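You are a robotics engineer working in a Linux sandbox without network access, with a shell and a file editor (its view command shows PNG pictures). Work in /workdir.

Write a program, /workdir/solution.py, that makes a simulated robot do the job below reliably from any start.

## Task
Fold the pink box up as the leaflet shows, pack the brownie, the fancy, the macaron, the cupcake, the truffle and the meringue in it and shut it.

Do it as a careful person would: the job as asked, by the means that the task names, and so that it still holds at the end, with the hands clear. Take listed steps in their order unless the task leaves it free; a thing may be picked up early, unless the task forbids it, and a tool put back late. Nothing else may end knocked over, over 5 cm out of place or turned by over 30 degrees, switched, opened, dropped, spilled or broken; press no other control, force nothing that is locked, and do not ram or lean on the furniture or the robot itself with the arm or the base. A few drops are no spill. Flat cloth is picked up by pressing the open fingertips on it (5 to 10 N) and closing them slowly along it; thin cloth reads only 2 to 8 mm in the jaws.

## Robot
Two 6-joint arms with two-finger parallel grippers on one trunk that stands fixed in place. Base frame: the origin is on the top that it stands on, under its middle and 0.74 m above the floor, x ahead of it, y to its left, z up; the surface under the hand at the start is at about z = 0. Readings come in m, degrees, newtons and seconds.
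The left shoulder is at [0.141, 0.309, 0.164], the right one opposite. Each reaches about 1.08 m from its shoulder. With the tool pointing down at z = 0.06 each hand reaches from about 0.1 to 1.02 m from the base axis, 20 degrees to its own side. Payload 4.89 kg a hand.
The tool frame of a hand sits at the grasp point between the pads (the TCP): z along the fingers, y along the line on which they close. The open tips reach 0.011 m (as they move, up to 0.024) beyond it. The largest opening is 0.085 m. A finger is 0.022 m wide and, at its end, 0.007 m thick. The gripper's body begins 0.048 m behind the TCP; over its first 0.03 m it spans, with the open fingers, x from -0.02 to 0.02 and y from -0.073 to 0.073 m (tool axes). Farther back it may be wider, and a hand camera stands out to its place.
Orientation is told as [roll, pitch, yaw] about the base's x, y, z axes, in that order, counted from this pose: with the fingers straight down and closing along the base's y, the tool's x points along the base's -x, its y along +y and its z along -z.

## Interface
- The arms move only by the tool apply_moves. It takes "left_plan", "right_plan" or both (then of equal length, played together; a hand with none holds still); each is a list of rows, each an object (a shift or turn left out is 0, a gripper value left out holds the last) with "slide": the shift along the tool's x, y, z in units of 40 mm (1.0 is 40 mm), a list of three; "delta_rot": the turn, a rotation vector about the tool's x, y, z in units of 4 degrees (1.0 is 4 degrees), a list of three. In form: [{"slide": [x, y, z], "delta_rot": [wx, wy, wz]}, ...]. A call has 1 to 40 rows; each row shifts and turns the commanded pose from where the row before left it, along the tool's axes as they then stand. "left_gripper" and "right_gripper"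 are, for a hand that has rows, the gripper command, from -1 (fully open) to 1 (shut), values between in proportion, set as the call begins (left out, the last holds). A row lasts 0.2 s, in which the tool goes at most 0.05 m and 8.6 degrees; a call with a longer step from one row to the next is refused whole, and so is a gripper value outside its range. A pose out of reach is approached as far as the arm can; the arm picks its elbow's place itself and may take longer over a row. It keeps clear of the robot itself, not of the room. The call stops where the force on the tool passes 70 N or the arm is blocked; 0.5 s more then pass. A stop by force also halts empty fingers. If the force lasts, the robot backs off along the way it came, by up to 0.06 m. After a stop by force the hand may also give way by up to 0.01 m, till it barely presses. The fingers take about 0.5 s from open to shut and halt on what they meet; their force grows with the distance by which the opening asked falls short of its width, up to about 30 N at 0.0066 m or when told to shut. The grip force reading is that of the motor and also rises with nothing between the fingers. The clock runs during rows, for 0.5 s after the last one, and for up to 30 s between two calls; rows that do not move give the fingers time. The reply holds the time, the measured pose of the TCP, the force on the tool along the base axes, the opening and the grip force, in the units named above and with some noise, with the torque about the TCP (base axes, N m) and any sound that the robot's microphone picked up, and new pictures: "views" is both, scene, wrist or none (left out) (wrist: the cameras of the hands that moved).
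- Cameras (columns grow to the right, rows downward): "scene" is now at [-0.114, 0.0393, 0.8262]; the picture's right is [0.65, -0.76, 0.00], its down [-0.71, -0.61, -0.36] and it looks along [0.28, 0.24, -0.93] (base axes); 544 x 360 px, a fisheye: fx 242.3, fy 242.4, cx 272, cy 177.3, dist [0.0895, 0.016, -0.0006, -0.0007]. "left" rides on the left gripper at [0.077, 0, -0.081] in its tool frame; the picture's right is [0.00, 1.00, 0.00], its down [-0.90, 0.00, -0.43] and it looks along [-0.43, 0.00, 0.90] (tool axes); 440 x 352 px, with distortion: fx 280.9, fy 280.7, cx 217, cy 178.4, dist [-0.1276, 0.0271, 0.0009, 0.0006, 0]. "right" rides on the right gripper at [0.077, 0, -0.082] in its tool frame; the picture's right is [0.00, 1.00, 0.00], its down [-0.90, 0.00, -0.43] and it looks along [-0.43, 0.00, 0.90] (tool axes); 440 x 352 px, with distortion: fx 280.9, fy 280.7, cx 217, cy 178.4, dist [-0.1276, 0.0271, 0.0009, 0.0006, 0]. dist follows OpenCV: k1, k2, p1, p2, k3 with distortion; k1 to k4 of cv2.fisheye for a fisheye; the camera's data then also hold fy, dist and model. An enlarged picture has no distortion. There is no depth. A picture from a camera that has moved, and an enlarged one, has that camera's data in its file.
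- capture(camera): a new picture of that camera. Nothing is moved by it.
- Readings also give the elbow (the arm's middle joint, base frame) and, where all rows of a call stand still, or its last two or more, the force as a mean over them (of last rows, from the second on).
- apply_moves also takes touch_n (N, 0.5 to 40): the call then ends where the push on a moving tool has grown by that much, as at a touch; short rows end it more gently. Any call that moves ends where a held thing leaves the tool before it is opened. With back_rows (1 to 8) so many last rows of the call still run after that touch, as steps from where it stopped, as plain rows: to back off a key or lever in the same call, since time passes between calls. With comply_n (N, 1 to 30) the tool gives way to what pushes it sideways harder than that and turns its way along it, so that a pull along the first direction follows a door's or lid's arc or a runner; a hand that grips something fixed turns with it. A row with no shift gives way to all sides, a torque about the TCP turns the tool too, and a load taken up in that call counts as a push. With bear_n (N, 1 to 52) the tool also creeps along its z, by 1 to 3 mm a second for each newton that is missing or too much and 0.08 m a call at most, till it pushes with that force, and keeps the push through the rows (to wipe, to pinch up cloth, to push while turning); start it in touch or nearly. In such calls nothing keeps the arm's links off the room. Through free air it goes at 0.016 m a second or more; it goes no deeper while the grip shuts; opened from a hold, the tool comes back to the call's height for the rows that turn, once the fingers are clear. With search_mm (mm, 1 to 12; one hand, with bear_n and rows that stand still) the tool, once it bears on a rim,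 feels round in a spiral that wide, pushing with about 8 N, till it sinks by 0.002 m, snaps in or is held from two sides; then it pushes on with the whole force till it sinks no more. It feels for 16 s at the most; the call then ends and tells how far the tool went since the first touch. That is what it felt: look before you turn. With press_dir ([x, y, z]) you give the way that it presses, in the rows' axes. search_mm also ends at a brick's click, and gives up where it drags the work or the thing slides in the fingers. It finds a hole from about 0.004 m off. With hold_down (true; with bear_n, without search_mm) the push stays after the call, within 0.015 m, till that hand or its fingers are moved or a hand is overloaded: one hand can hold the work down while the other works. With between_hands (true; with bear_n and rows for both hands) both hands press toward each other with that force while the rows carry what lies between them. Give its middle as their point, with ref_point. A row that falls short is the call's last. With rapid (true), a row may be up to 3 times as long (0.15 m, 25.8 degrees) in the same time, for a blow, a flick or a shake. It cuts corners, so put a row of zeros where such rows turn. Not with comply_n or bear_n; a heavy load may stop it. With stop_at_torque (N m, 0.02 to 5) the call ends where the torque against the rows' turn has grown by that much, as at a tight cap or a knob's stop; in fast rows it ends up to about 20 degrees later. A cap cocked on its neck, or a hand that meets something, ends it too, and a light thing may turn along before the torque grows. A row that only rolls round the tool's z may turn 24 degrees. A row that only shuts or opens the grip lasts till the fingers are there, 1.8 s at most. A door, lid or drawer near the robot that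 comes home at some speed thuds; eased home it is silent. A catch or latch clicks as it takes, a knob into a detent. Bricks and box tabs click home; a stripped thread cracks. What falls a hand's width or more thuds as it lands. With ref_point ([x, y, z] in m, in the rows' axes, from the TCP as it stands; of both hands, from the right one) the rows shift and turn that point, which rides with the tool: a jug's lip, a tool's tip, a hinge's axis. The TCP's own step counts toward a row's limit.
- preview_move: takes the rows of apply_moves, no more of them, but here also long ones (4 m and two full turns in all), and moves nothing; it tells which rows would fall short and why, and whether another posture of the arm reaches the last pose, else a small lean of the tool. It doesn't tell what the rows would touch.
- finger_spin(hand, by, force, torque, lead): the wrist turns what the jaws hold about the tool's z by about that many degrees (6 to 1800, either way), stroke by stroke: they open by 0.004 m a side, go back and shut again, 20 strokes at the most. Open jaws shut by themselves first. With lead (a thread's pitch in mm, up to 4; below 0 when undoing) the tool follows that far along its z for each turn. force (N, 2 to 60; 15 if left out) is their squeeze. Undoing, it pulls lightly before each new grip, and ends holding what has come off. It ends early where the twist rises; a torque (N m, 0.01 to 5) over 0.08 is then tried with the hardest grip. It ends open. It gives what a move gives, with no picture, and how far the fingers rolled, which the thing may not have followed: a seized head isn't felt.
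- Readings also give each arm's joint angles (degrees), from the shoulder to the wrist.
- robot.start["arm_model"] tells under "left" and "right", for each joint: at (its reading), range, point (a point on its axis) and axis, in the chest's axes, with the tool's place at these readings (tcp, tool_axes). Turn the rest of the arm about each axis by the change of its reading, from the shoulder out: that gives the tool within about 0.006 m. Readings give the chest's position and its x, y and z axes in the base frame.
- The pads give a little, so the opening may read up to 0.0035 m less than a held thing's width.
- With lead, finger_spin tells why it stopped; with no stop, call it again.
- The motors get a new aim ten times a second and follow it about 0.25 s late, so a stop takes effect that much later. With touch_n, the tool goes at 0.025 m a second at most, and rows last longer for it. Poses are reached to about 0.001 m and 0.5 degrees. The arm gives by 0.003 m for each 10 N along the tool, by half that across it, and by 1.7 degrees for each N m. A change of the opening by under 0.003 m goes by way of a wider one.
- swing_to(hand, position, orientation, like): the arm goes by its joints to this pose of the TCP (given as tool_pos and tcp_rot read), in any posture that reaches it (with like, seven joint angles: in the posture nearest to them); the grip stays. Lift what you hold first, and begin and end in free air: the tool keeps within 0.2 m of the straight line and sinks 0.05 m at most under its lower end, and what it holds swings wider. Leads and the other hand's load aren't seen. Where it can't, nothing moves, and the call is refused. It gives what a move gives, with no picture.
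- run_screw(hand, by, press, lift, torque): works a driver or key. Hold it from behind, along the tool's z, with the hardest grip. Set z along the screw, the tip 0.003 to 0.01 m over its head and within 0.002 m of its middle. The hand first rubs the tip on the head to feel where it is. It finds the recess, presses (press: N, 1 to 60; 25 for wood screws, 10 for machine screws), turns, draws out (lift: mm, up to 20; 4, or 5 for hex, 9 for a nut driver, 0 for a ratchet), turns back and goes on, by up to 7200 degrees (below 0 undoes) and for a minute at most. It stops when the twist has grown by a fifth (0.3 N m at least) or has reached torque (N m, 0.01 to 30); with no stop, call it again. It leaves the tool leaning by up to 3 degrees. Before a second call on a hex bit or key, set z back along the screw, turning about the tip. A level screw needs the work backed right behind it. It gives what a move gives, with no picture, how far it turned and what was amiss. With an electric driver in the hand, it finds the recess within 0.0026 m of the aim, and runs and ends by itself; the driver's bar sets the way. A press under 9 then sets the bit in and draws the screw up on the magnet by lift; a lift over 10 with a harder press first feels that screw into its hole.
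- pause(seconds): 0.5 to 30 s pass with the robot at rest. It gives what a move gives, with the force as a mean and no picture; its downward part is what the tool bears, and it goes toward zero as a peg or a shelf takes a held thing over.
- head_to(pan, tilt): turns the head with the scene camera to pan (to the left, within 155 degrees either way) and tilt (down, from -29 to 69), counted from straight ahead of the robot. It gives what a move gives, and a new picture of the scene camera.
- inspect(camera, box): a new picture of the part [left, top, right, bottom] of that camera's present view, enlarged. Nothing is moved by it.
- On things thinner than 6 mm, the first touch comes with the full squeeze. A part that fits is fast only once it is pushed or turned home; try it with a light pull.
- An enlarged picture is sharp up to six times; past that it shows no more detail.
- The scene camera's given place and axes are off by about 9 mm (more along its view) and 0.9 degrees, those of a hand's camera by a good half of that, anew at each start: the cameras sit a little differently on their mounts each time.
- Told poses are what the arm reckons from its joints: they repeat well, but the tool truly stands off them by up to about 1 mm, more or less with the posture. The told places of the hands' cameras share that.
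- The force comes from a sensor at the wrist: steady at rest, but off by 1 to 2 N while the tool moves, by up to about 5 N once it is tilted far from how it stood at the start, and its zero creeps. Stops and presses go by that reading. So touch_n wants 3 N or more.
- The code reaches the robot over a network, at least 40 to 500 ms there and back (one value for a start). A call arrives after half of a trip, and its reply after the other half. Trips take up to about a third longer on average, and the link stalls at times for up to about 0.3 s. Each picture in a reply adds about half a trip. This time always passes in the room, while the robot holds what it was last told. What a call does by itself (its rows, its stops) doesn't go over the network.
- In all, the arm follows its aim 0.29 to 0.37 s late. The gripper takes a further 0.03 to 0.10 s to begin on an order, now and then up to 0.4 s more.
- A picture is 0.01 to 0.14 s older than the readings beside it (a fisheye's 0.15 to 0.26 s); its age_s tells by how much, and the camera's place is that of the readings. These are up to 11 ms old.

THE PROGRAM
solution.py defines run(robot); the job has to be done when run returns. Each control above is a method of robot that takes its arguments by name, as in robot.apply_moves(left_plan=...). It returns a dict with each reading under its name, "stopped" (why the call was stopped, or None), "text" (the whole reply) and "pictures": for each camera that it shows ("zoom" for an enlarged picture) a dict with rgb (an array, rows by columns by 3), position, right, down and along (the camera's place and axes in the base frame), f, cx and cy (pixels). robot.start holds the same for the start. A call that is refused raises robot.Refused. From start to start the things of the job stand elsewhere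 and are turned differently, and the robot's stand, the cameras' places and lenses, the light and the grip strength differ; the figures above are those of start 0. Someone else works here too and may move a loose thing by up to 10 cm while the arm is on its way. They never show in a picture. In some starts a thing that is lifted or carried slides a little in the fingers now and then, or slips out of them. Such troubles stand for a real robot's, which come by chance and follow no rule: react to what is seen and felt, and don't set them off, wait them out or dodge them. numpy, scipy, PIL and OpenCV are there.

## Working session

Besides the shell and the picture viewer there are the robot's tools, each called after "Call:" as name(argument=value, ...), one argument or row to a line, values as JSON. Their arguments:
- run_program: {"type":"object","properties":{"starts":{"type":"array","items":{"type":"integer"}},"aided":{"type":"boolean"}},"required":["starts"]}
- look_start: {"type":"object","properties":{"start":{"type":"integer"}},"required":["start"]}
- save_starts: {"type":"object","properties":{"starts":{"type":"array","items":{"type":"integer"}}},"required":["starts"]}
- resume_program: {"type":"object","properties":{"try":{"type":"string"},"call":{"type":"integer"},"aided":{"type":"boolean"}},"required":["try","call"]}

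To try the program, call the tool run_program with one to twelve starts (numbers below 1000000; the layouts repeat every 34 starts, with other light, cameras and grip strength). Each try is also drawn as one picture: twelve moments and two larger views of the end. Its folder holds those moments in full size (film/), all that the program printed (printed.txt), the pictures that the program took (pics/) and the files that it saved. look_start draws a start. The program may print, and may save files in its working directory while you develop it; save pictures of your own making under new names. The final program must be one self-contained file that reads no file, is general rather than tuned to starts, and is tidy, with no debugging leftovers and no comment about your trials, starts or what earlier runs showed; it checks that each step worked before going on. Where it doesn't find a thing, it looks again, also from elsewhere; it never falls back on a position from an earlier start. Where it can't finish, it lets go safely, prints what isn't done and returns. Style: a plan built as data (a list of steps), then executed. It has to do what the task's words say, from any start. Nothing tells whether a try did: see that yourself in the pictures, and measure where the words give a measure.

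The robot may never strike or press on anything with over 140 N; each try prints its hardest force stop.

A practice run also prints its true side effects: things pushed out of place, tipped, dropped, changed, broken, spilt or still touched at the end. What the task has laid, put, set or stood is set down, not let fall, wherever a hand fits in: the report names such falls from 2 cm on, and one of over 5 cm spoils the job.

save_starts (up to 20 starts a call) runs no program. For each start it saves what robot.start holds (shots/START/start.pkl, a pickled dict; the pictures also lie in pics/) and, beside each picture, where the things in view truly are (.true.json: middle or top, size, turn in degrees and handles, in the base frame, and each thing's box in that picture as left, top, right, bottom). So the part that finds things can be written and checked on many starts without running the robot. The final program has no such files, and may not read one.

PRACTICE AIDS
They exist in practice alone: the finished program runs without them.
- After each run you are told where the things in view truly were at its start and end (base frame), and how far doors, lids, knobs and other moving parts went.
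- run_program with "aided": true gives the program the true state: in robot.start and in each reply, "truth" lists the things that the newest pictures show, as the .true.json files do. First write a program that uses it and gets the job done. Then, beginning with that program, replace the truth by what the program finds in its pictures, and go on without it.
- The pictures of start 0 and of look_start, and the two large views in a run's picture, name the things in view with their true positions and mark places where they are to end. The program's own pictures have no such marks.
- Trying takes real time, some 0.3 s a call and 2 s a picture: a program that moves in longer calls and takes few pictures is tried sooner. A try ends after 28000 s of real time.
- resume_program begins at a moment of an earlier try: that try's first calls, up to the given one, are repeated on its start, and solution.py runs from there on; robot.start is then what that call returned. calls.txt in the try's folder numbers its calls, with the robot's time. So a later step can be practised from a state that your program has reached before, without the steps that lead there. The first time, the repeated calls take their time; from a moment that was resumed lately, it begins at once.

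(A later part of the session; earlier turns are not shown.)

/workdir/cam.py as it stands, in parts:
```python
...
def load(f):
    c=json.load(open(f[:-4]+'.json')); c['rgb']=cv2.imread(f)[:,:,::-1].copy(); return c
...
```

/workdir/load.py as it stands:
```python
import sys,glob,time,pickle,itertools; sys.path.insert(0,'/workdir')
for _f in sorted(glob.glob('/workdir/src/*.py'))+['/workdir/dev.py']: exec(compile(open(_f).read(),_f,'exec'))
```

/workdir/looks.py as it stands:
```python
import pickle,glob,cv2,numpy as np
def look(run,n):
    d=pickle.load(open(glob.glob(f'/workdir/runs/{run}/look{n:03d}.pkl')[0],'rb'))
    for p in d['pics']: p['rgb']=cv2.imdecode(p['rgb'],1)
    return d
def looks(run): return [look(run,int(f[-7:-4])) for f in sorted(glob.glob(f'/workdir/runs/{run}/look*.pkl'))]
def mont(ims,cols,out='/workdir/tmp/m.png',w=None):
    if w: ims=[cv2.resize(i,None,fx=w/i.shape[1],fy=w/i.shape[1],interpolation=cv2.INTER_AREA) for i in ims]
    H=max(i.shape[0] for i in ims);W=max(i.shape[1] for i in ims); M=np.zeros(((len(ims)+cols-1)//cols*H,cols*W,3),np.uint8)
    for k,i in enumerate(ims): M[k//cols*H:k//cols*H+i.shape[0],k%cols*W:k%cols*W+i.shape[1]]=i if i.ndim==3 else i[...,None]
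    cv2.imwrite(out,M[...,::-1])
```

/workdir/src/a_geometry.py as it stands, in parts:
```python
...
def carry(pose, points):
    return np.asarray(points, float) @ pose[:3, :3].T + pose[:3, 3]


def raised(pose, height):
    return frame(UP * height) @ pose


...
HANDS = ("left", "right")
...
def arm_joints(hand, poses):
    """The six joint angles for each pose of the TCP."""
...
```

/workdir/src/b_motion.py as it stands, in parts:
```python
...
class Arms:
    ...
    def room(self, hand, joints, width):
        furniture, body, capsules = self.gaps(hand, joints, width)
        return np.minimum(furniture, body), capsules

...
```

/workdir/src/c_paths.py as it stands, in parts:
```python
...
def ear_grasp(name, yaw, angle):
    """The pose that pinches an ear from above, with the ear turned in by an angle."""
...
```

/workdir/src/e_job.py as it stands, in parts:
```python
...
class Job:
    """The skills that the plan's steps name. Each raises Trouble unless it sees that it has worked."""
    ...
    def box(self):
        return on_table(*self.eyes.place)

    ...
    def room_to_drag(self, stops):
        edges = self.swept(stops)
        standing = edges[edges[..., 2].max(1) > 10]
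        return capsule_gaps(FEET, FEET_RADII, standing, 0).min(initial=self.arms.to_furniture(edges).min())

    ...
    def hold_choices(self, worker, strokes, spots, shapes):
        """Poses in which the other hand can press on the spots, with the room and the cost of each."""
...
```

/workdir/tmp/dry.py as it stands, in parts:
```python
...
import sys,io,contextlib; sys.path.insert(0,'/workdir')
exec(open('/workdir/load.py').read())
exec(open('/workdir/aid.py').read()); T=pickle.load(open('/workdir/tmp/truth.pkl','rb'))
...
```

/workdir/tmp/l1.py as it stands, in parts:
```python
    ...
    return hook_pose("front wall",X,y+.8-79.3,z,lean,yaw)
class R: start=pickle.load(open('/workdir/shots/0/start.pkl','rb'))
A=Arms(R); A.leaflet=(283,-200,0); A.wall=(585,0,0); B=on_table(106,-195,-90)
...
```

Call:
run_program(
  starts=[0,3,4,5,13,14,19,21],
  aided=true,
)

```text
start 0: the program ran to its end; ended at 714 s after 431 calls; force stops 0; side effects: none; picture: runs/056_start0/film.png
truly, at the start (base frame, m): pink box middle [0.028, -0.153, 0.001], turned 171.0 degrees; brownie middle [0.132, 0.234, 0.011], turned 96.0 degrees; pink box inside top [0.028, -0.154, 0.002], turned 171.0 degrees; fancy middle [0.0, 0.118, 0.012], turned 76.0 degrees; macaron middle [-0.007, 0.282, 0.012], turned 158.0 degrees; cupcake middle [0.516, 0.293, 0.018], turned 25.0 degrees; truffle middle [0.435, 0.336, 0.013], turned -91.0 degrees; meringue middle [0.117, 0.109, 0.016], turned 134.0 degrees; leaflet middle [0.391, -0.153, 0.133], turned -83.0 degrees; pink box left front ear middle [0.169, -0.067, 0.001], turned to -0.0 degrees (shut 90.0, open 0.0)
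truly, at the end (base frame, m): pink box middle [0.133, -0.189, 0.001], turned 90.0 degrees; brownie middle [0.096, 0.264, 0.017], turned 71.0 degrees; pink box inside top [0.132, -0.189, 0.002], turned 90.0 degrees; fancy middle [0.0, 0.118, 0.012], turned 76.0 degrees; macaron middle [-0.007, 0.282, 0.012], turned 158.0 degrees; cupcake middle [0.516, 0.293, 0.018], turned 25.0 degrees; truffle middle [0.435, 0.336, 0.013], turned -91.0 degrees; meringue middle [0.117, 0.109, 0.016], turned 134.0 degrees; plug middle [0.2, 0.39, 0.014], turned -168.0 degrees; pink box lid flap middle [-0.165, -0.188, 0.018], turned to 48.9 degrees (shut 90.0, open 0.0); pink box left lid wing middle [-0.078, -0.285, 0.021], turned to 92.8 degrees (shut 90.0, open 0.0); pink box right side middle [0.133, -0.088, 0.027], turned to 90.7 degrees (shut 90.0, open 0.0); pink box lid middle [-0.074, -0.188, 0.001], turned to 0.0 degrees (shut 90.0, open 0.0); pink box right lid wing middle [-0.078, -0.092, 0.021], turned to 94.4 degrees (shut 90.0, open 0.0); pink box right back ear middle [0.057, -0.116, 0.026], turned to 91.7 degrees (shut 90.0, open 0.0); pink box left back ear middle [0.057, -0.262, 0.027], turned to 92.2 degrees (shut 90.0, open 0.0)
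truly, parts that move: pink box left front ear turns from 90 (shut) to 0 (open) degrees: -0 at the start, -76.4 to 157.8 on the way, 89.6 at the end; pink box right back ear turns from 90 (shut) to 0 (open) degrees: 0 at the start, -80.5 to 156.9 on the way, 91.7 at the end; pink box right lid wing turns from 90 (shut) to 0 (open) degrees: 0 at the start, 0 to 162.1 on the way, 94.4 at the end; pink box right side turns from 90 (shut) to 0 (open) degrees: 0 at the start, 0 to 163.6 on the way, 90.7 at the end; pink box back wall turns from 90 (shut) to 0 (open) degrees: -0 at the start, -0.3 to 0.3 on the way, -0 at the end; pink box lid turns from 90 (shut) to 0 (open) degrees: 0 at the start, 0 to 0.2 on the way, 0 at the end; pink box lid flap turns from 90 (shut) to 0 (open) degrees: 0 at the start, 0 to 99.3 on the way, 48.9 at the end; pink box right front ear turns from 90 (shut) to 0 (open) degrees: -0 at the start, -78.5 to 157.5 on the way, 89.6 at the end
 see B[  75. -190.   -1.] t0 ls=94 lbe=-42 lfe=-41
 see B[  99. -185.    7.] t0 ls=90 rs=94 rfe=-42 rbe=-44
 see B[ 109. -191.   11.] t0 lfe=93
 see B[  53. -214.    9.] t0 rfe=92 rs=89
 see B[  77. -185.   11.] t0 lbe=93
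 see B[  91. -185.  -22.] t0 rbe=92 rs=91
 see B[  94. -182.  -35.] t0 iw=12 wt=1 fw=42
  !! ['heard: click, click']
392 L5 o0.0 g19.9 F[-1,1,8] B[ 94. -183. -35.] t0 wt=88 iw=91 fw=90 rfe=90 lfe=90
 see B[ 106. -198. -116.] t0 llw=93
 see B[ 104. -151.  -62.] t0 rlw=95
 see B[ 145. -199.  -98.] t0 lf=49
Could not pack the brownie: the brownie does not come up with the fingers.
Could not pack the brownie: the brownie does not come up with the fingers.
Could not pack the brownie: the brownie does not come up with the fingers.
Could not pack the brownie: the brownie does not come up with the fingers.
Not done: pack the brownie; pack the fancy; pack the macaron; pack the cupcake; pack the truffle; pack the meringue; shut the lid; take the hands away

start 3: the program ran to its end; ended at 392 s after 258 calls; force stops 0; side effects: none; picture: runs/056_start3/film.png
truly, at the start (base frame, m): pink box middle [0.152, -0.25, 0.001], turned 178.0 degrees; brownie middle [0.348, 0.095, 0.011], turned -62.0 degrees; pink box inside top [0.152, -0.251, 0.002], turned 178.0 degrees; fancy middle [0.019, 0.157, 0.012], turned -146.0 degrees; macaron middle [0.381, 0.004, 0.012], turned 34.0 degrees; cupcake middle [0.42, 0.401, 0.018], turned -161.0 degrees; meringue middle [0.462, 0.159, 0.016], turned -152.0 degrees; leaflet middle [0.443, -0.281, 0.133], turned -104.0 degrees; plug middle [0.25, 0.34, 0.014], turned -168.0 degrees; pink box left front ear middle [0.283, -0.149, 0.001], turned to -0.0 degrees (shut 90.0, open 0.0); pink box left side middle [0.279, -0.255, 0.001], turned to 0.0 degrees (shut 90.0, open 0.0)
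truly, at the end (base frame, m): pink box middle [0.105, -0.204, 0.001], turned 150.0 degrees; pink box inside top [0.105, -0.205, 0.002], turned 150.0 degrees; fancy middle [0.019, 0.157, 0.012], turned -146.0 degrees; truffle middle [0.148, 0.302, 0.013], turned -97.0 degrees; meringue middle [0.462, 0.159, 0.016], turned -152.0 degrees; pink box right back ear middle [-0.049, -0.217, 0.026], turned to -66.6 degrees (shut 90.0, open 0.0); pink box right side middle [0.017, -0.153, 0.027], turned to 87.8 degrees (shut 90.0, open 0.0); pink box back wall middle [0.053, -0.295, 0.001], turned to -0.1 degrees (shut 90.0, open 0.0); pink box left back ear middle [0.131, -0.307, 0.027], turned to 90.8 degrees (shut 90.0, open 0.0); pink box right front ear middle [0.08, -0.101, 0.028], turned to 91.1 degrees (shut 90.0, open 0.0); pink box lid middle [0.002, -0.384, 0.001], turned to 0.1 degrees (shut 90.0, open 0.0); pink box right lid wing middle [-0.102, -0.329, 0.001], turned to 0.0 degrees (shut 90.0, open 0.0); pink box left side middle [0.193, -0.254, 0.027], turned to 89.7 degrees (shut 90.0, open 0.0); pink box front wall middle [0.158, -0.112, 0.001], turned to 0.2 degrees (shut 90.0, open 0.0); pink box left front ear middle [0.22, -0.16, 0.027], turned to 53.0 degrees (shut 90.0, open 0.0); pink box wall top middle [0.172, -0.087, 0.001], turned to 0.1 degrees (shut 90.0, open 0.0)
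truly, parts that move: pink box left front ear turns from 90 (shut) to 0 (open) degrees: -0 at the start, -76.2 to 93 on the way, 53 at the end; pink box left side turns from 90 (shut) to 0 (open) degrees: 0 at the start, 0 to 162.8 on the way, 89.7 at the end; pink box right side turns from 90 (shut) to 0 (open) degrees: 0 at the start, 0 to 163.5 on the way, 87.8 at the end; pink box right front ear turns from 90 (shut) to 0 (open) degrees: -0 at the start, -78 to 157.9 on the way, 91.1 at the end; pink box right back ear turns from 90 (shut) to 0 (open) degrees: 0 at the start, -79.9 to 0.2 on the way, -66.6 at the end; pink box front wall turns from 90 (shut) to 0 (open) degrees: -0 at the start, -0 to 0.3 on the way, 0.2 at the end; pink box wall top turns from 90 (shut) to 0 (open) degrees: -0 at the start, -0 to 0.1 on the way, 0.1 at the end; pink box inner wall turns from 90 (shut) to 0 (open) degrees: -0 at the start, -0 to 0.1 on the way, 0.1 at the end
 see B[  82. -200.    1.] t0 ls=93 lbe=-42 lfe=-40
 see B[  99. -183.    7.] t0 ls=90 rs=94 rfe=-42 rbe=-43
  !! ['stopped in row 3 (left hand): the held thing left the tool; the comman']
154 L3 o0.0 g15.9 F[0,-1,0] B[ 173. -203. 17.] t0 lfe=92 ls=93 rs=89
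 see B[ 173. -203.   17.] t0 
 see B[  35. -240.   -7.] t0 rfe=92 rs=91 lfe=53 ls=90 rbe=-67
  preview: left hand would fall short: 3 (row 2: joint 6 at its end (1 is at the shoulder); short by 0.007 m and 7.0 degr
 see B[ 118. -141.  -16.] t0 lbe=72 ls=91
Could not fold the left back ear: the left back ear stands at 72 degrees.
 see B[  71. -195.   16.] t0 lbe=91
 see B[ 105. -204.  -30.] t0 ls=90
Could not fold the right back ear: the right back ear stands at -67 degrees.
 see B[ 105. -204.  -30.] t0 
Could not fold the right back ear: the right back ear stands at -67 degrees.
 see B[ 105. -204.  -30.] t0 rs=88
Could not fold the right back ear: the right back ear stands at -67 degrees.
 see B[ 105. -204.  -30.] t0 
Could not fold the right back ear: the right back ear stands at -67 degrees.
Not done: fold the right back ear; raise and lock the front wall; fold the left lid wing; fold the right lid wing; fold the lid flap; pack the brownie; pack the fancy; pack the macaron; pack the cupcake; pack the truffle; pack the meringue; shut the lid; take the hands away

start 4: the program ran to its end; ended at 412 s after 276 calls; force stops 0; side effects: none; picture: runs/056_start4/film.png
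truly, at the start (base frame, m): pink box middle [0.136, -0.165, 0.001], turned 166.0 degrees; brownie middle [0.333, 0.246, 0.011], turned 86.0 degrees; pink box inside top [0.135, -0.167, 0.002], turned 166.0 degrees; fancy middle [0.064, 0.079, 0.012], turned -73.0 degrees; macaron middle [0.206, 0.279, 0.012], turned 124.0 degrees; cupcake middle [0.252, 0.131, 0.018], turned -58.0 degrees; truffle middle [0.475, 0.405, 0.013], turned -94.0 degrees; meringue middle [0.373, 0.431, 0.016], turned 157.0 degrees; leaflet middle [0.441, -0.117, 0.133], turned -90.0 degrees; pink box left front ear middle [0.285, -0.093, 0.001], turned to -0.0 degrees (shut 90.0, open 0.0); pink box inner wall middle [0.175, -0.008, 0.001], turned to -0.0 degrees (shut 90.0, open 0.0); pink box wall top middle [0.169, -0.035, 0.001], turned to -0.0 degrees (shut 90.0, open 0.0); plug middle [0.25, 0.39, 0.014], turned -168.0 degrees; pink box left side middle [0.259, -0.197, 0.001], turned to 0.0 degrees (shut 90.0, open 0.0); pink box front wall middle [0.162, -0.063, 0.001], turned to -0.0 degrees (shut 90.0, open 0.0)
truly, at the end (base frame, m): pink box middle [0.106, -0.204, 0.001], turned 150.0 degrees; pink box inside top [0.105, -0.205, 0.002], turned 150.0 degrees; fancy middle [0.12, 0.14, 0.012], turned -73.0 degrees; macaron middle [0.206, 0.279, 0.012], turned 124.0 degrees; pink box right back ear middle [-0.047, -0.214, 0.027], turned to -72.5 degrees (shut 90.0, open 0.0); pink box right side middle [0.019, -0.153, 0.027], turned to 90.3 degrees (shut 90.0, open 0.0); pink box back wall middle [0.053, -0.295, 0.001], turned to -0.0 degrees (shut 90.0, open 0.0); pink box left back ear middle [0.13, -0.309, 0.027], turned to 86.4 degrees (shut 90.0, open 0.0); pink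 box right front ear middle [0.082, -0.102, 0.027], turned to 91.4 degrees (shut 90.0, open 0.0); pink box lid middle [0.001, -0.384, 0.001], turned to 0.0 degrees (shut 90.0, open 0.0); pink box right lid wing middle [-0.102, -0.327, 0.001], turned to 0.1 degrees (shut 90.0, open 0.0); pink box left side middle [0.193, -0.255, 0.027], turned to 89.9 degrees (shut 90.0, open 0.0); pink box left front ear middle [0.206, -0.174, 0.027], turned to 91.7 degrees (shut 90.0, open 0.0); pink box front wall middle [0.159, -0.113, 0.001], turned to 0.4 degrees (shut 90.0, open 0.0); pink box wall top middle [0.173, -0.088, 0.001], turned to 0.5 degrees (shut 90.0, open 0.0); pink box lid flap middle [-0.048, -0.468, 0.001], turned to 0.3 degrees (shut 90.0, open 0.0)
truly, parts that move: pink box left front ear turns from 90 (shut) to 0 (open) degrees: -0 at the start, -77.2 to 157.6 on the way, 91.7 at the end; pink box inner wall turns from 90 (shut) to 0 (open) degrees: -0 at the start, -0 to 0.8 on the way, 0.7 at the end; pink box wall top turns from 90 (shut) to 0 (open) degrees: -0 at the start, -0 to 0.6 on the way, 0.5 at the end; pink box left side turns from 90 (shut) to 0 (open) degrees: 0 at the start, 0 to 163.2 on the way, 89.9 at the end; pink box front wall turns from 90 (shut) to 0 (open) degrees: -0 at the start, -0 to 0.8 on the way, 0.4 at the end; pink box right back ear turns from 90 (shut) to 0 (open) degrees: 0 at the start, -79.2 to 0.1 on the way, -72.5 at the end; pink box right side turns from 90 (shut) to 0 (open) degrees: 0 at the start, 0 to 163.3 on the way, 90.3 at the end; pink box right lid wing turns from 90 (shut) to 0 (open) degrees: 0 at the start, 0 to 0.1 on the way, 0.1 at the end
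  !! ['stopped in row 1 (left hand): the held thing left the tool; the comman']
21 L1 o38.4 g0.1 F[0,0,1] B[ 136. -165. -14.] t0
 see B[  80. -190.   -2.] t0 ls=93 lbe=-42 lfe=-41
 see B[ 100. -184.    7.] t0 ls=90 rs=94 rfe=-41 rbe=-43
  !! ['stopped in row 19 (left hand): the held thing left the tool; the comma']
167 L24 o0.0 g31.6 F[0,0,0] B[ 137. -221. 10.] t0 lfe=-13 ls=94 rs=97
 see B[ 137. -221.   10.] t0 rs=96
Could not fold the left front ear: the left front ear stands at -13 degrees.
 see B[ 106. -190.   11.] t0 lfe=92 ls=90 rs=92
 see B[  52. -218.    7.] t0 rfe=92 rs=91 rbe=-73
  preview: left hand would fall short: row 2 (row 2: joint 6 at its end (1 is at the shoulder); short by 0.004 m and 4.0 
 see B[  98. -165.   -1.] t0 lbe=86 ls=91
 see B[ 106. -204.  -30.] t0 ls=90
Could not fold the right back ear: the right back ear stands at -72 degrees.
 see B[ 106. -204.  -30.] t0 
Could not fold the right back ear: the right back ear stands at -72 degrees.
 see B[ 106. -204.  -30.] t0 
Could not fold the right back ear: the right back ear stands at -72 degrees.
 see B[ 106. -204.  -30.] t0 
Could not fold the right back ear: the right back ear stands at -72 degrees.
Not done: fold the right back ear; raise and lock the front wall; fold the left lid wing; fold the right lid wing; fold the lid flap; pack the brownie; pack the fancy; pack the macaron; pack the cupcake; pack the truffle; pack the meringue; shut the lid; take the hands away

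start 5: the program ran to its end; ended at 205 s after 188 calls; force stops 0; side effects: none; picture: runs/056_start5/film.png
truly, at the start (base frame, m): pink box middle [0.153, -0.22, 0.001], turned -163.0 degrees; brownie middle [0.277, 0.119, 0.011], turned -112.0 degrees; pink box inside top [0.153, -0.221, 0.002], turned -163.0 degrees; fancy middle [0.079, 0.086, 0.012], turned 49.0 degrees; macaron middle [0.002, 0.201, 0.012], turned -130.0 degrees; cupcake middle [0.314, -0.002, 0.018], turned 120.0 degrees; truffle middle [0.55, 0.304, 0.013], turned 152.0 degrees; meringue middle [0.418, 0.326, 0.016], turned -57.0 degrees; leaflet middle [0.482, -0.302, 0.133], turned -98.0 degrees; plug middle [0.25, 0.34, 0.014], turned -168.0 degrees; pink box left back ear middle [0.305, -0.283, 0.001], turned to 0.0 degrees (shut 90.0, open 0.0); pink box left side middle [0.274, -0.183, 0.001], turned to 0.0 degrees (shut 90.0, open 0.0); pink box left lid wing middle [0.327, -0.387, 0.001], turned to 0.0 degrees (shut 90.0, open 0.0); pink box left front ear middle [0.243, -0.081, 0.001], turned to -0.0 degrees (shut 90.0, open 0.0)
truly, at the end (base frame, m): pink box middle [0.091, -0.208, 0.001], turned -174.0 degrees; brownie middle [0.277, 0.119, 0.011], turned -112.0 degrees; pink box inside top [0.091, -0.209, 0.002], turned -174.0 degrees; fancy middle [0.079, 0.086, 0.012], turned 49.0 degrees; macaron middle [0.002, 0.201, 0.012], turned -130.0 degrees; cupcake middle [0.314, -0.002, 0.018], turned 120.0 degrees; truffle middle [0.55, 0.304, 0.013], turned 152.0 degrees; meringue middle [0.418, 0.326, 0.016], turned -57.0 degrees; pink box left front ear middle [0.206, -0.088, 0.001], turned to 0.0 degrees (shut 90.0, open 0.0); pink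 box left side middle [0.218, -0.194, 0.001], turned to -0.0 degrees (shut 90.0, open 0.0); pink box front wall middle [0.08, -0.103, 0.001], turned to 0.1 degrees (shut 90.0, open 0.0); pink box wall top middle [0.077, -0.075, 0.001], turned to -0.0 degrees (shut 90.0, open 0.0); pink box inner wall middle [0.074, -0.047, 0.001], turned to -0.0 degrees (shut 90.0, open 0.0); pink box left back ear middle [0.229, -0.298, 0.001], turned to -0.0 degrees (shut 90.0, open 0.0); pink box back wall middle [0.103, -0.313, 0.001], turned to -0.1 degrees (shut 90.0, open 0.0); pink box right front ear middle [-0.046, -0.116, 0.001], turned to 0.0 degrees (shut 90.0, open 0.0)
truly, parts that move: pink box left back ear turns from 90 (shut) to 0 (open) degrees: 0 at the start, 0 to 0 on the way, -0 at the end; pink box left side turns from 90 (shut) to 0 (open) degrees: 0 at the start, -0.1 to 0 on the way, -0 at the end; pink box left lid wing turns from 90 (shut) to 0 (open) degrees: 0 at the start, 0 to 0 on the way, 0 at the end; pink box left front ear turns from 90 (shut) to 0 (open) degrees: -0 at the start, -0 to -0 on the way, 0 at the end; pink box right front ear turns from 90 (shut) to 0 (open) degrees: -0 at the start, -0 to 0.1 on the way, 0 at the end; pink box right side turns from 90 (shut) to 0 (open) degrees: 0 at the start, 0 to 0 on the way, 0 at the end; pink box right back ear turns from 90 (shut) to 0 (open) degrees: 0 at the start, 0 to 0 on the way, -0 at the end; pink box front wall turns from 90 (shut) to 0 (open) degrees: -0 at the start, -0 to 0.1 on the way, 0.1 at the end
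Could not lay the blank ready: the box does not follow the hand.
Could not lay the blank ready: the box does not follow the hand.
Could not lay the blank ready: the box does not follow the hand.
Could not lay the blank ready: the box does not follow the hand.
Not done: lay the blank ready; fold the left side; fold the right side; fold the left front ear; fold the right front ear; fold the left back ear; fold the right back ear; raise and lock the front wall; fold the left lid wing; fold the right lid wing; fold the lid flap; pack the brownie; pack the fancy; pack the macaron; pack the cupcake; pack the truffle; pack the meringue; shut the lid; take the hands away

start 13: the program ran to its end; ended at 631 s after 453 calls; force stops 0; side effects: none; picture: runs/056_start13/film.png
truly, at the start (base frame, m): pink box middle [0.126, -0.188, 0.001], turned 175.0 degrees; brownie middle [0.107, 0.155, 0.011], turned 66.0 degrees; pink box inside top [0.126, -0.189, 0.002], turned 175.0 degrees; fancy middle [0.317, 0.209, 0.012], turned 62.0 degrees; macaron middle [0.28, -0.005, 0.012], turned 11.0 degrees; cupcake middle [0.541, 0.238, 0.018], turned -91.0 degrees; truffle middle [0.434, 0.228, 0.013], turned -178.0 degrees; meringue middle [0.221, 0.064, 0.016], turned 4.0 degrees; leaflet middle [0.471, -0.105, 0.133], turned -89.0 degrees; pink box left front ear middle [0.262, -0.094, 0.001], turned to -0.0 degrees (shut 90.0, open 0.0); pink box left side middle [0.252, -0.2, 0.001], turned to 0.0 degrees (shut 90.0, open 0.0); plug middle [0.25, 0.34, 0.014], turned -168.0 degrees
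truly, at the end (base frame, m): plug middle [0.25, 0.34, 0.014], turned -168.0 degrees; pink box back wall middle [0.028, -0.196, 0.027], turned to 87.7 degrees (shut 90.0, open 0.0); pink box right back ear middle [0.031, -0.123, 0.026], turned to 89.5 degrees (shut 90.0, open 0.0); pink box lid middle [0.103, -0.196, 0.053], turned to 92.6 degrees (shut 90.0, open 0.0); pink box left lid wing middle [0.107, -0.292, 0.032], turned to 93.3 degrees (shut 90.0, open 0.0)
truly, parts that move: pink box left front ear turns from 90 (shut) to 0 (open) degrees: -0 at the start, -77.3 to 157.3 on the way, 90.4 at the end; pink box left side turns from 90 (shut) to 0 (open) degrees: 0 at the start, 0 to 163.3 on the way, 90.1 at the end; pink box right back ear turns from 90 (shut) to 0 (open) degrees: 0 at the start, -78.7 to 157.5 on the way, 89.5 at the end; pink box right side turns from 90 (shut) to 0 (open) degrees: 0 at the start, 0 to 163.1 on the way, 90.8 at the end; pink box right lid wing turns from 90 (shut) to 0 (open) degrees: 0 at the start, 0 to 163 on the way, 94.5 at the end; pink box right front ear turns from 90 (shut) to 0 (open) degrees: -0 at the start, -77 to 157.4 on the way, 89.6 at the end; pink box inner wall turns from 90 (shut) to 0 (open) degrees: -0 at the start, -0 to 98.6 on the way, 90.7 at the end; pink box wall top turns from 90 (shut) to 0 (open) degrees: -0 at the start, -0 to 101.5 on the way, 88.5 at the end
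 see B[  87. -197.    1.] t0 ls=93 lbe=-42 lfe=-41
 see B[ 100. -186.    7.] t0 ls=90 rs=94 rfe=-41 rbe=-42
 see B[ 118. -191.   12.] t0 lfe=92 ls=91 rs=90
 see B[  61. -209.   11.] t0 rfe=92 ls=90
  preview: left hand would fall short: row 3 (row 3: joint 6 at its end (1 is at the shoulder); short by 0.003 m and 3.0 
 see B[  93. -161.    0.] t0 lbe=76
Could not fold the left back ear: the left back ear stands at 76 degrees.
 see B[  69. -196.   16.] t0 lbe=92
 see B[  93. -172.  -16.] t0 rbe=91 rs=91
 see B[ 108. -181.  -35.] t0 iw=12 wt=1
  !! ['stopped in row 6 (left hand): the held thing left the tool; the comman']
347 L6 o12.1 g0.0 F[0,-1,0] B[ 109. -181. -35.] t0 iw=99 fw=90 wt=81 rfe=90 lfe=90
  !! ['heard: click, click']
356 L5 o0.0 g24.5 F[-1,1,7] B[ 109. -181. -35.] t0 wt=88 iw=91
 see B[ 109. -197. -116.] t0 llw=94
 see B[ 106. -150.  -62.] t0 rlw=95
 see B[ 146. -198.  -98.] t0 lf=50 rbe=90
 see B[ 109. -196.  -90.] t0 lf=87 bw=88 l=93 lbe=90
 see B[ 109. -196.  -90.] t0 
The box is folded, packed and shut.

start 14: the program ran to its end; ended at 412 s after 308 calls; force stops 0; side effects: cake box front is still touched; cake box inner is still touched; picture: runs/056_start14/film.png
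truly, at the start (base frame, m): pink box middle [0.166, -0.167, 0.001], turned -154.0 degrees; brownie middle [0.2, 0.338, 0.011], turned -78.0 degrees; pink box inside top [0.167, -0.168, 0.002], turned -154.0 degrees; fancy middle [0.173, 0.207, 0.012], turned 169.0 degrees; macaron middle [0.282, 0.255, 0.012], turned 49.0 degrees; cupcake middle [0.504, 0.483, 0.018], turned 63.0 degrees; truffle middle [0.499, 0.313, 0.013], turned -87.0 degrees; meringue middle [0.416, 0.355, 0.016], turned 91.0 degrees; leaflet middle [0.467, -0.015, 0.133], turned -78.0 degrees; pink box left side middle [0.281, -0.111, 0.001], turned to 0.0 degrees (shut 90.0, open 0.0); pink box left front ear middle [0.234, -0.016, 0.001], turned to -0.0 degrees (shut 90.0, open 0.0); pink box left back ear middle [0.326, -0.206, 0.001], turned to 0.0 degrees (shut 90.0, open 0.0); pink box left lid wing middle [0.365, -0.305, 0.001], turned to 0.0 degrees (shut 90.0, open 0.0); pink box front wall middle [0.12, -0.072, 0.001], turned to -0.0 degrees (shut 90.0, open 0.0); pink box wall top middle [0.108, -0.047, 0.001], turned to -0.0 degrees (shut 90.0, open 0.0); pink box back wall middle [0.213, -0.262, 0.001], turned to -0.0 degrees (shut 90.0, open 0.0)
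truly, at the end (base frame, m): pink box middle [0.272, 0.722, 0.306], turned -174.0 degrees; brownie middle [0.2, 0.338, 0.011], turned -78.0 degrees; fancy middle [0.173, 0.207, 0.012], turned 169.0 degrees; macaron middle [0.282, 0.255, 0.012], turned 49.0 degrees; cupcake middle [0.504, 0.483, 0.018], turned 63.0 degrees; truffle middle [0.499, 0.313, 0.013], turned -87.0 degrees; meringue middle [0.416, 0.355, 0.016], turned 91.0 degrees; pink box wall top middle [0.218, 0.752, 0.38], turned to 34.9 degrees (shut 90.0, open 0.0); pink box front wall middle [0.229, 0.769, 0.362], turned to 88.1 degrees (shut 90.0, open 0.0); pink box inner wall middle [0.232, 0.752, 0.36], turned to 113.4 degrees (shut 90.0, open 0.0); pink box left front ear middle [0.289, 0.773, 0.4], turned to 89.6 degrees (shut 90.0, open 0.0); pink box right front ear middle [0.172, 0.762, 0.32], turned to 89.6 degrees (shut 90.0, open 0.0); pink box left side middle [0.344, 0.714, 0.381], turned to 90.4 degrees (shut 90.0, open 0.0); pink box right side middle [0.178, 0.697, 0.268], turned to 91.2 degrees (shut 90.0, open 0.0); pink box back wall middle [0.314, 0.639, 0.256], turned to -3.0 degrees (shut 90.0, open 0.0); pink box lid middle [0.358, 0.564, 0.203], turned to -2.4 degrees (shut 90.0, open 0.0)
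truly, parts that move: pink box left side turns from 90 (shut) to 0 (open) degrees: 0 at the start, 0 to 163.1 on the way, 90.4 at the end; pink box left front ear turns from 90 (shut) to 0 (open) degrees: -0 at the start, -76.8 to 157.8 on the way, 89.6 at the end; pink box left back ear turns from 90 (shut) to 0 (open) degrees: 0 at the start, -78.6 to 156.9 on the way, 90.7 at the end; pink box left lid wing turns from 90 (shut) to 0 (open) degrees: 0 at the start, 0 to 0.2 on the way, 0.2 at the end; pink box front wall turns from 90 (shut) to 0 (open) degrees: -0 at the start, -0 to 90.5 on the way, 88.1 at the end; pink box wall top turns from 90 (shut) to 0 (open) degrees: -0 at the start, -0 to 53.3 on the way, 34.9 at the end; pink box back wall turns from 90 (shut) to 0 (open) degrees: -0 at the start, -3 to 0.3 on the way, -3 at the end; pink box right front ear turns from 90 (shut) to 0 (open) degrees: -0 at the start, -77.8 to 157.5 on the way, 89.6 at the end
Could not lay the blank ready: the box does not follow the hand.
 see B[  84. -201.    3.] t0 ls=93 lfe=-41 lbe=-42
 see B[  99. -185.    6.] t0 rs=94 ls=90 rfe=-41 rbe=-43
 see B[ 113. -192.   12.] t0 lfe=92 ls=91
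 see B[  56. -205.   13.] t0 rfe=92 rs=90 ls=90
 see B[  78. -186.   11.] t0 lbe=92 ls=91
  preview: left hand would fall short: row 3 (row 3: the arm would meet the robot's body; short by 0.005 m and 6.0 degree
 see B[  56. -125.   10.] t0 rbe=82 rs=92 ls=90
Could not fold the right back ear: the right back ear stands at 82 degrees.
 see B[ 102. -204.  -29.] t0 rbe=91
 see B[ 106. -182.  -36.] t0 iw=12 wt=1
Could not raise and lock the front wall: the tabs did not click home.
Could not raise and lock the front wall: no room for the hand.
Could not raise and lock the front wall: no room for the hand.
Could not raise and lock the front wall: no room for the hand.
Not done: raise and lock the front wall; fold the left lid wing; fold the right lid wing; fold the lid flap; pack the brownie; pack the fancy; pack the macaron; pack the cupcake; pack the truffle; pack the meringue; shut the lid; take the hands away

start 19: the program ran to its end; ended at 469 s after 257 calls; force stops 0; side effects: none; picture: runs/056_start19/film.png
truly, at the start (base frame, m): pink box middle [0.073, -0.235, 0.001], turned -154.0 degrees; brownie middle [0.272, 0.103, 0.011], turned -54.0 degrees; pink box inside top [0.073, -0.236, 0.002], turned -154.0 degrees; fancy middle [0.051, 0.225, 0.012], turned -180.0 degrees; macaron middle [0.099, 0.142, 0.012], turned -76.0 degrees; cupcake middle [0.214, 0.18, 0.018], turned 18.0 degrees; truffle middle [0.497, 0.503, 0.013], turned 118.0 degrees; meringue middle [0.413, 0.346, 0.016], turned 14.0 degrees; leaflet middle [0.426, -0.245, 0.133], turned -84.0 degrees
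truly, at the end (base frame, m): pink box middle [0.106, -0.204, 0.001], turned 150.0 degrees; pink box inside top [0.105, -0.205, 0.002], turned 150.0 degrees; fancy middle [0.051, 0.225, 0.012], turned -180.0 degrees; macaron middle [0.099, 0.142, 0.012], turned -76.0 degrees; cupcake middle [0.214, 0.18, 0.018], turned 18.0 degrees; pink box right back ear middle [-0.048, -0.218, 0.027], turned to -65.4 degrees (shut 90.0, open 0.0); pink box right side middle [0.019, -0.154, 0.027], turned to 91.3 degrees (shut 90.0, open 0.0); pink box back wall middle [0.053, -0.295, 0.001], turned to -0.0 degrees (shut 90.0, open 0.0); pink box left back ear middle [0.131, -0.307, 0.027], turned to 90.9 degrees (shut 90.0, open 0.0); pink box right front ear middle [0.082, -0.102, 0.026], turned to 91.9 degrees (shut 90.0, open 0.0); pink box lid middle [0.002, -0.384, 0.001], turned to 0.0 degrees (shut 90.0, open 0.0); pink box right lid wing middle [-0.102, -0.328, 0.001], turned to 0.1 degrees (shut 90.0, open 0.0); pink box left side middle [0.193, -0.254, 0.027], turned to 89.8 degrees (shut 90.0, open 0.0); pink box left front ear middle [0.206, -0.174, 0.027], turned to 93.1 degrees (shut 90.0, open 0.0); pink box front wall middle [0.159, -0.112, 0.001], turned to 0.2 degrees (shut 90.0, open 0.0); pink box wall top middle [0.173, -0.088, 0.001], turned to 1.0 degrees (shut 90.0, open 0.0)
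truly, parts that move: pink box right front ear turns from 90 (shut) to 0 (open) degrees: -0 at the start, -78 to 157.4 on the way, 91.9 at the end; pink box right side turns from 90 (shut) to 0 (open) degrees: 0 at the start, 0 to 163.4 on the way, 91.3 at the end; pink box front wall turns from 90 (shut) to 0 (open) degrees: -0 at the start, -0 to 0.9 on the way, 0.2 at the end; pink box wall top turns from 90 (shut) to 0 (open) degrees: -0 at the start, -0 to 1.2 on the way, 1 at the end; pink box inner wall turns from 90 (shut) to 0 (open) degrees: -0 at the start, -0 to 0.1 on the way, 0.1 at the end; pink box right back ear turns from 90 (shut) to 0 (open) degrees: 0 at the start, -79.8 to 0.1 on the way, -65.4 at the end; pink box left front ear turns from 90 (shut) to 0 (open) degrees: -0 at the start, -76.6 to 158.2 on the way, 93.1 at the end; pink box left side turns from 90 (shut) to 0 (open) degrees: 0 at the start, 0 to 163 on the way, 89.8 at the end
 see B[  80. -195.    1.] t0 ls=94 lbe=-42 lfe=-41
 see B[  99. -184.    7.] t0 ls=90 rs=95 rfe=-42 rbe=-44
 see B[ 133. -203.   22.] t0 lfe=94 ls=91 rs=91
 see B[  46. -225.    2.] t0 rfe=92 wt=1 ls=85 rbe=-66
  preview: left hand would fall short: row 3 (row 3: joint 6 at its end (1 is at the shoulder); short by 0.003 m and 3.0 
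 see B[  95. -165.    1.] t0 lbe=76 ls=91
Could not fold the left back ear: the left back ear stands at 76 degrees.
 see B[  71. -198.   16.] t0 lbe=91 lfe=93
 see B[ 106. -204.  -30.] t0 ls=90
Could not fold the right back ear: the right back ear stands at -65 degrees.
 see B[ 106. -204.  -30.] t0 
Could not fold the right back ear: the right back ear stands at -65 degrees.
 see B[ 106. -204.  -30.] t0 
Could not fold the right back ear: the right back ear stands at -65 degrees.
 see B[ 106. -204.  -30.] t0 
Could not fold the right back ear: the right back ear stands at -65 degrees.
Not done: fold the right back ear; raise and lock the front wall; fold the left lid wing; fold the right lid wing; fold the lid flap; pack the brownie; pack the fancy; pack the macaron; pack the cupcake; pack the truffle; pack the meringue; shut the lid; take the hands away

start 21: the program ran to its end; ended at 665 s after 503 calls; force stops 0; side effects: none; picture: runs/056_start21/film.png
truly, at the start (base frame, m): pink box middle [-0.002, -0.228, 0.001], turned -174.0 degrees; brownie middle [0.45, 0.125, 0.011], turned 27.0 degrees; pink box inside top [-0.002, -0.229, 0.002], turned -174.0 degrees; fancy middle [0.04, 0.242, 0.012], turned 103.0 degrees; macaron middle [0.142, 0.049, 0.012], turned -10.0 degrees; cupcake middle [0.356, 0.277, 0.018], turned -115.0 degrees; truffle middle [0.342, 0.37, 0.013], turned -51.0 degrees; meringue middle [0.416, 0.349, 0.016], turned -134.0 degrees; leaflet middle [0.463, -0.289, 0.133], turned -80.0 degrees
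truly, at the end (base frame, m): plug middle [0.2, 0.34, 0.014], turned -168.0 degrees; pink box back wall middle [0.027, -0.197, 0.027], turned to 87.7 degrees (shut 90.0, open 0.0); pink box right back ear middle [0.031, -0.124, 0.027], turned to 89.5 degrees (shut 90.0, open 0.0); pink box lid middle [0.102, -0.197, 0.052], turned to 92.8 degrees (shut 90.0, open 0.0); pink box left lid wing middle [0.106, -0.293, 0.032], turned to 92.8 degrees (shut 90.0, open 0.0)
truly, parts that move: pink box right side turns from 90 (shut) to 0 (open) degrees: 0 at the start, 0 to 163.3 on the way, 90.5 at the end; pink box right back ear turns from 90 (shut) to 0 (open) degrees: 0 at the start, -79.3 to 158.9 on the way, 89.5 at the end; pink box right front ear turns from 90 (shut) to 0 (open) degrees: -0 at the start, -77.5 to 157.9 on the way, 89.6 at the end; pink box right lid wing turns from 90 (shut) to 0 (open) degrees: 0 at the start, 0 to 161.4 on the way, 93.5 at the end; pink box back wall turns from 90 (shut) to 0 (open) degrees: -0 at the start, -0.2 to 90.5 on the way, 87.7 at the end; pink box front wall turns from 90 (shut) to 0 (open) degrees: -0 at the start, -0 to 90.5 on the way, 89.5 at the end; pink box wall top turns from 90 (shut) to 0 (open) degrees: -0 at the start, -0 to 102 on the way, 87.6 at the end; pink box inner wall turns from 90 (shut) to 0 (open) degrees: -0 at the start, -0 to 100.5 on the way, 91.6 at the end
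 see B[  72. -198.   -1.] t0 ls=93 lbe=-42 lfe=-41
 see B[  98. -184.    7.] t0 ls=90 rs=94 rfe=-41 rbe=-43
 see B[ 116. -191.   14.] t0 lfe=92 ls=91 rs=89
 see B[  29. -241.   -9.] t0 rfe=91 rs=91 ls=87
 see B[  84. -167.    3.] t0 lbe=90 ls=90
 see B[  69. -163.   -4.] t0 rbe=92
 see B[ 106. -183.  -35.] t0 iw=11 wt=1 fw=42
  !! ['heard: click, click']
334 L5 o0.0 g18.9 F[-2,2,9] B[ 107. -184. -35.] t0 wt=88 iw=91 fw=90 rfe=90 lfe=90
 see B[ 107. -198. -116.] t0 llw=93
 see B[ 105. -150.  -62.] t0 rlw=94
 see B[ 143. -198.  -98.] t0 lf=48 rbe=92
Could not pack the fancy: the fancy does not come up with the fingers.
 see B[ 108. -197.  -90.] t0 wt=88 bw=88 lf=87 l=93 rbe=90
 see B[ 108. -197.  -90.] t0 
The box is folded, packed and shut.
```

```bash
cd /workdir
python3 - <<'E'
from looks import *
np.set_printoptions(precision=0,suppress=True,linewidth=200)
for r in ('056_start5','056_start14','056_start19','056_start3'):
    L=looks(r); o=[]
    for d in L[:13]:
        if d['tag']=='calib': break
        p=d['place'].round().astype(int).tolist()
        if not o or o[-1]!=p: o.append(p)
    print(r,o)
L=looks('056_start0'); S=[d for d in L if d['tag'] in('sweet','held')]
print([(d['tag'][0],[round(1000*v) for v in d['truth']['brownie']['centre']],d['truth']['brownie']['tilt'],round(d['pics'][0]['widths']['left'],1),round(np.degrees(np.arccos(-d['pics'][0]['poses']['left'][2,2])))) for d in S[:9]])
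L2=looks('056_start21'); S2=[d for d in L2 if d['tag'] in('sweet','held') and d['name']=='fancy']
print([(d['tag'][0],[round(1000*v) for v in d['truth']['fancy']['centre']],d['truth']['fancy']['tilt'],round(d['pics'][0]['widths']['left'],1),round(np.degrees(np.arccos(-d['pics'][0]['poses']['left'][2,2])))) for d in S2[:10]])
L5=looks('056_start5')
mont([d['pics'][0]['rgb'] for d in S[:3]+S2[:2]]+[L5[3]['pics'][0]['rgb']],3,w=400)
E
```

```text
056_start5 [[153, -220, 17], [98, -209, 7], [94, -207, 7], [93, -208, 6], [92, -208, 6]]
056_start14 [[166, -167, 26], [101, -202, 10], [92, -202, 5], [88, -202, 4], [87, -202, 4]]
056_start19 [[73, -235, 26], [85, -201, 5], [82, -196, 1]]
056_start3 [[152, -250, -2], [92, -212, 3], [83, -200, 1]]
[('s', [132, 234, 11], 0, 50.5, 12), ('h', [97, 263, 17], 90, 31.3, 12), ('h', [97, 263, 17], 90, 31.3, 12), ('h', [97, 263, 17], 90, 29.9, 12), ('h', [96, 263, 17], 90, 29.9, 12), ('h', [96, 263, 17], 90, 29.3, 12), ('s', [96, 264, 17], 90, 49.9, 30), ('h', [96, 264, 17], 90, 31.3, 30), ('h', [96, 264, 17], 90, 31.3, 30)]
[('s', [40, 242, 12], 0, 55.7, 20), ('h', [101, 278, 12], 0, 37.9, 20), ('h', [101, 278, 12], 0, 37.9, 20), ('h', [101, 278, 12], 0, 37.9, 20), ('h', [101, 278, 12], 0, 36.7, 20), ('h', [101, 278, 12], 0, 36.7, 20), ('s', [101, 278, 12], 0, 55.7, 40), ('h', [102, 278, 24], 0, 39.1, 40), ('h', [221, 201, 71], 0, 39.1, 40), ('s', [221, 201, 12], 0, 44.9, 40)]
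```

View /workdir/tmp/m.png

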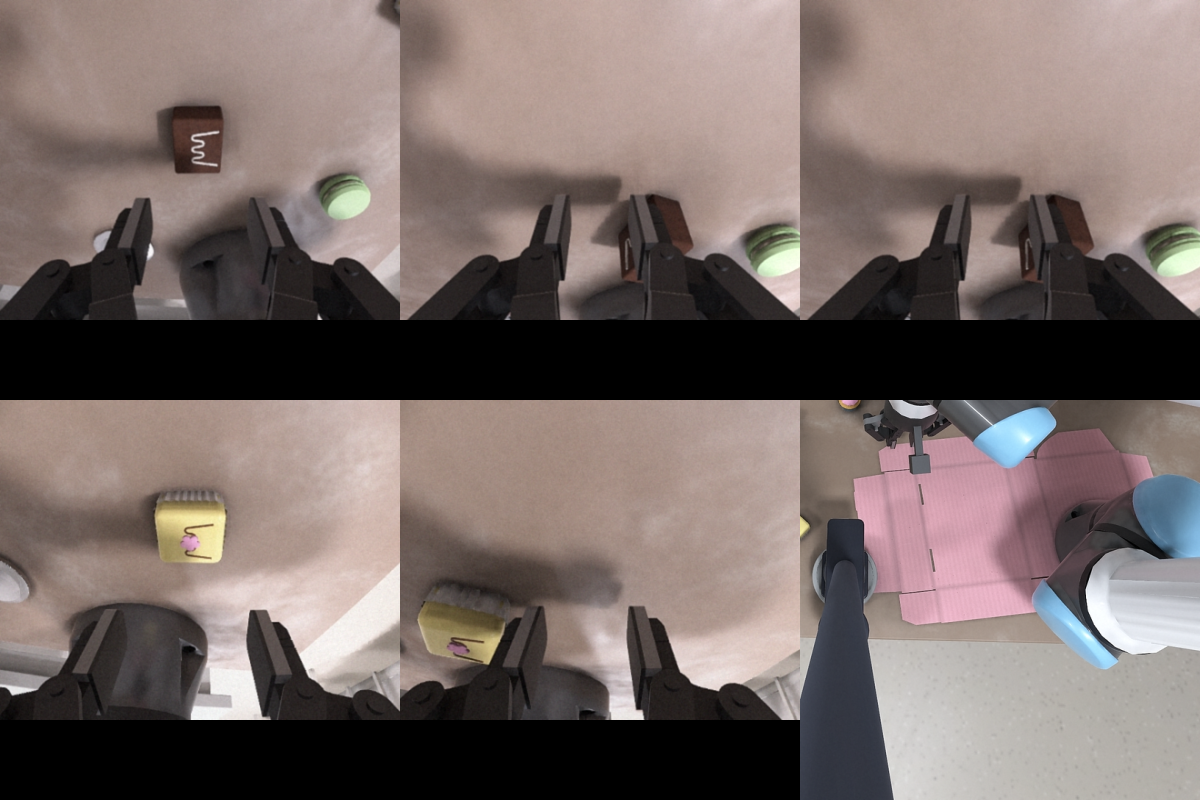

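```bash
cd /workdir && export OMP_NUM_THREADS=1 && cat > tmp/ears.py <<'E'
exec(open('/workdir/load.py').read())
class R: start=pickle.load(open('/workdir/shots/0/start.pkl','rb'))
class Eyes:
    def __init__(s,*a): pass
job=Job(R); A=job.arms; E=job.eyes; A.leaflet=(286,-200,0); A.wall=(585,0,0)
ears=[s+e for s in('left','right') for e in(' front ear',' back ear')]
SP=[(x,y) for x in (-70,0,70) for y in (-250,-190,-140,-105,-45,0,45,105,160)]
for name in [ears[int(a)] for a in sys.argv[1:]]:
    E.angles={'left side':90,'right side':90,**{e:-41 for e in ears}}; C=[]
    for st in itertools.product(range(40,200,20),range(-250,-130,20),range(-130,50,10)):
        E.place=np.array(st,float)
        if job.room_to_drag([st,st])<3: continue
        for hand in HANDS:
            for yaw in (90,270):
                S=[[(raised(ear_grasp(name,yaw,-15),40),1)]+[(ear_grasp(name,yaw,a),1) for a in np.linspace(-15,160,8)]+[(raised(ear_grasp(name,yaw,92),50),1)]]
                J=arm_joints(hand,job.box()@np.array([p for p,_ in S[0]]))
                r=A.room(hand,J,0)[0].min()
                if r>24 and np.abs(np.diff(J[:-1],axis=0)).max()<90: C.append((r,st,hand,yaw,S))
    rng=np.random.default_rng(0); rng.shuffle(idx:=np.arange(len(C))); O=[]; t0=time.time()
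    for i in idx:
        if time.time()-t0>230: break
        r,st,hand,yaw,S=C[i]; E.place=np.array(st,float)
        sp=[s for s in SP if carry(job.box(),(*s,0))[0]>-45]
        try: H,room,cost=job.hold_choices(hand,S,sp,[{},{name:45},{name:90},{name:150}])
        except Trouble: continue
        k=room.argmax(); ax=H[k][:3,:3]; O.append((round(min(r,room[k])),round(r),round(room[k]),st,hand,yaw,(H[k][:3,3]+ax[:,2]*24)[:2].round().tolist(),round(np.degrees(np.arccos(-ax[2,2])))))
    O.sort(reverse=True); pickle.dump(O,open(f'/workdir/tmp/ear{ears.index(name)}.pkl','wb')); print(name,len(C),len(O))
    for h in HANDS: print(*[o for o in O if o[4]==h][:5],sep='\n')
E
(python3 tmp/ears.py 0 1 > tmp/a.txt 2>&1 & python3 tmp/ears.py 2 3 > tmp/b.txt 2>&1; wait); cat tmp/a.txt tmp/b.txt | tr -d "'" | sed 's/\.0//g; s/, /,/g'
```

```text
left front ear 116 116
(57,67,57,(60,-150,-80),left,270,[-0,-105],45)
(56,56,56,(60,-150,-70),left,270,[-0,-105],45)
(53,56,53,(60,-170,-70),left,270,[-0,-105],45)
(50,50,57,(80,-150,-80),left,270,[-0,-105],45)
(49,72,49,(40,-150,-70),left,270,[70,-105],45)
(29,40,29,(120,-210,-10),right,270,[0,160],45)
(27,31,27,(120,-230,-10),right,270,[0,160],45)
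(18,39,18,(140,-190,0),right,270,[0,160],45)
(16,41,16,(100,-210,-10),right,270,[0,160],30)
(16,39,16,(140,-210,0),right,270,[0,160],30)
left back ear 48 48
(32,55,32,(60,-190,20),left,270,[-70,105],30)
(32,44,32,(60,-210,20),left,270,[-70,105],30)
(27,36,27,(40,-150,10),left,270,[-70,-140],30)
(21,76,21,(60,-150,20),left,270,[-70,0],0)
(14,66,14,(60,-170,20),left,270,[-70,105],30)

right front ear 48 48
(51,51,71,(80,-210,-90),left,90,[70,-105],45)
(49,49,57,(60,-210,-100),left,90,[-0,-105],45)
(47,47,74,(80,-190,-90),left,90,[70,-105],30)
(35,35,69,(60,-210,-90),left,90,[70,-105],45)
(35,35,66,(80,-190,-80),left,90,[70,-105],45)
(45,48,45,(40,-190,20),right,90,[70,-140],30)
(40,40,59,(40,-230,0),right,90,[70,160],30)
(40,40,45,(40,-210,20),right,90,[70,-140],30)
(39,41,39,(40,-210,10),right,90,[70,-140],30)
(38,38,45,(60,-190,20),right,90,[70,-140],30)
right back ear 52 52
(6,25,6,(40,-150,0),left,270,[-70,-250],45)
(5,28,5,(40,-230,-10),left,270,[-0,-250],45)
(3,47,3,(100,-230,-30),left,270,[-0,-250],45)
(3,39,3,(40,-190,0),left,270,[-70,-250],45)
(1,27,1,(60,-170,-10),left,270,[-70,-190],30)
(48,48,68,(40,-210,-80),right,90,[-70,160],15)
(42,42,73,(40,-190,-70),right,90,[-0,160],15)
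(41,41,63,(60,-210,-80),right,90,[-70,160],30)
(34,34,66,(40,-190,-80),right,90,[-70,160],15)
(26,26,73,(40,-170,-70),right,90,[-0,160],15)
```

```bash
cd /workdir && python3 - <<'E'
from looks import *
ims=[]
for r in ('056_start3','056_start4'):
    L=looks(r); i=[k for k,d in enumerate(L) if d.get('name')=='right side'][0]
    print(r,[(d['place'].round().astype(int).tolist(),round(d['angles']['left front ear']),round(d['pics'][0]['widths']['left'],1)) for d in L[i:i+5]])
    for d in L[i+1:i+3]: ims+=[p['rgb'] for p in d['pics'][:2]]
mont(ims,4,w=380)
E
```

```text
056_start3 [([99, -183, 7], -40, 0.0), ([99, -183, 7], -40, 64.4), ([162, -219, 22], 93, 6.0), ([173, -203, 17], 92, 0.0), ([173, -203, 17], 92, 21.9)]
056_start4 [([100, -184, 7], -41, 0.0), ([100, -184, 7], -41, 64.4), ([137, -221, 10], -13, 0.0), ([137, -221, 10], -13, 0.0), ([137, -221, 10], -13, 22.1)]
```

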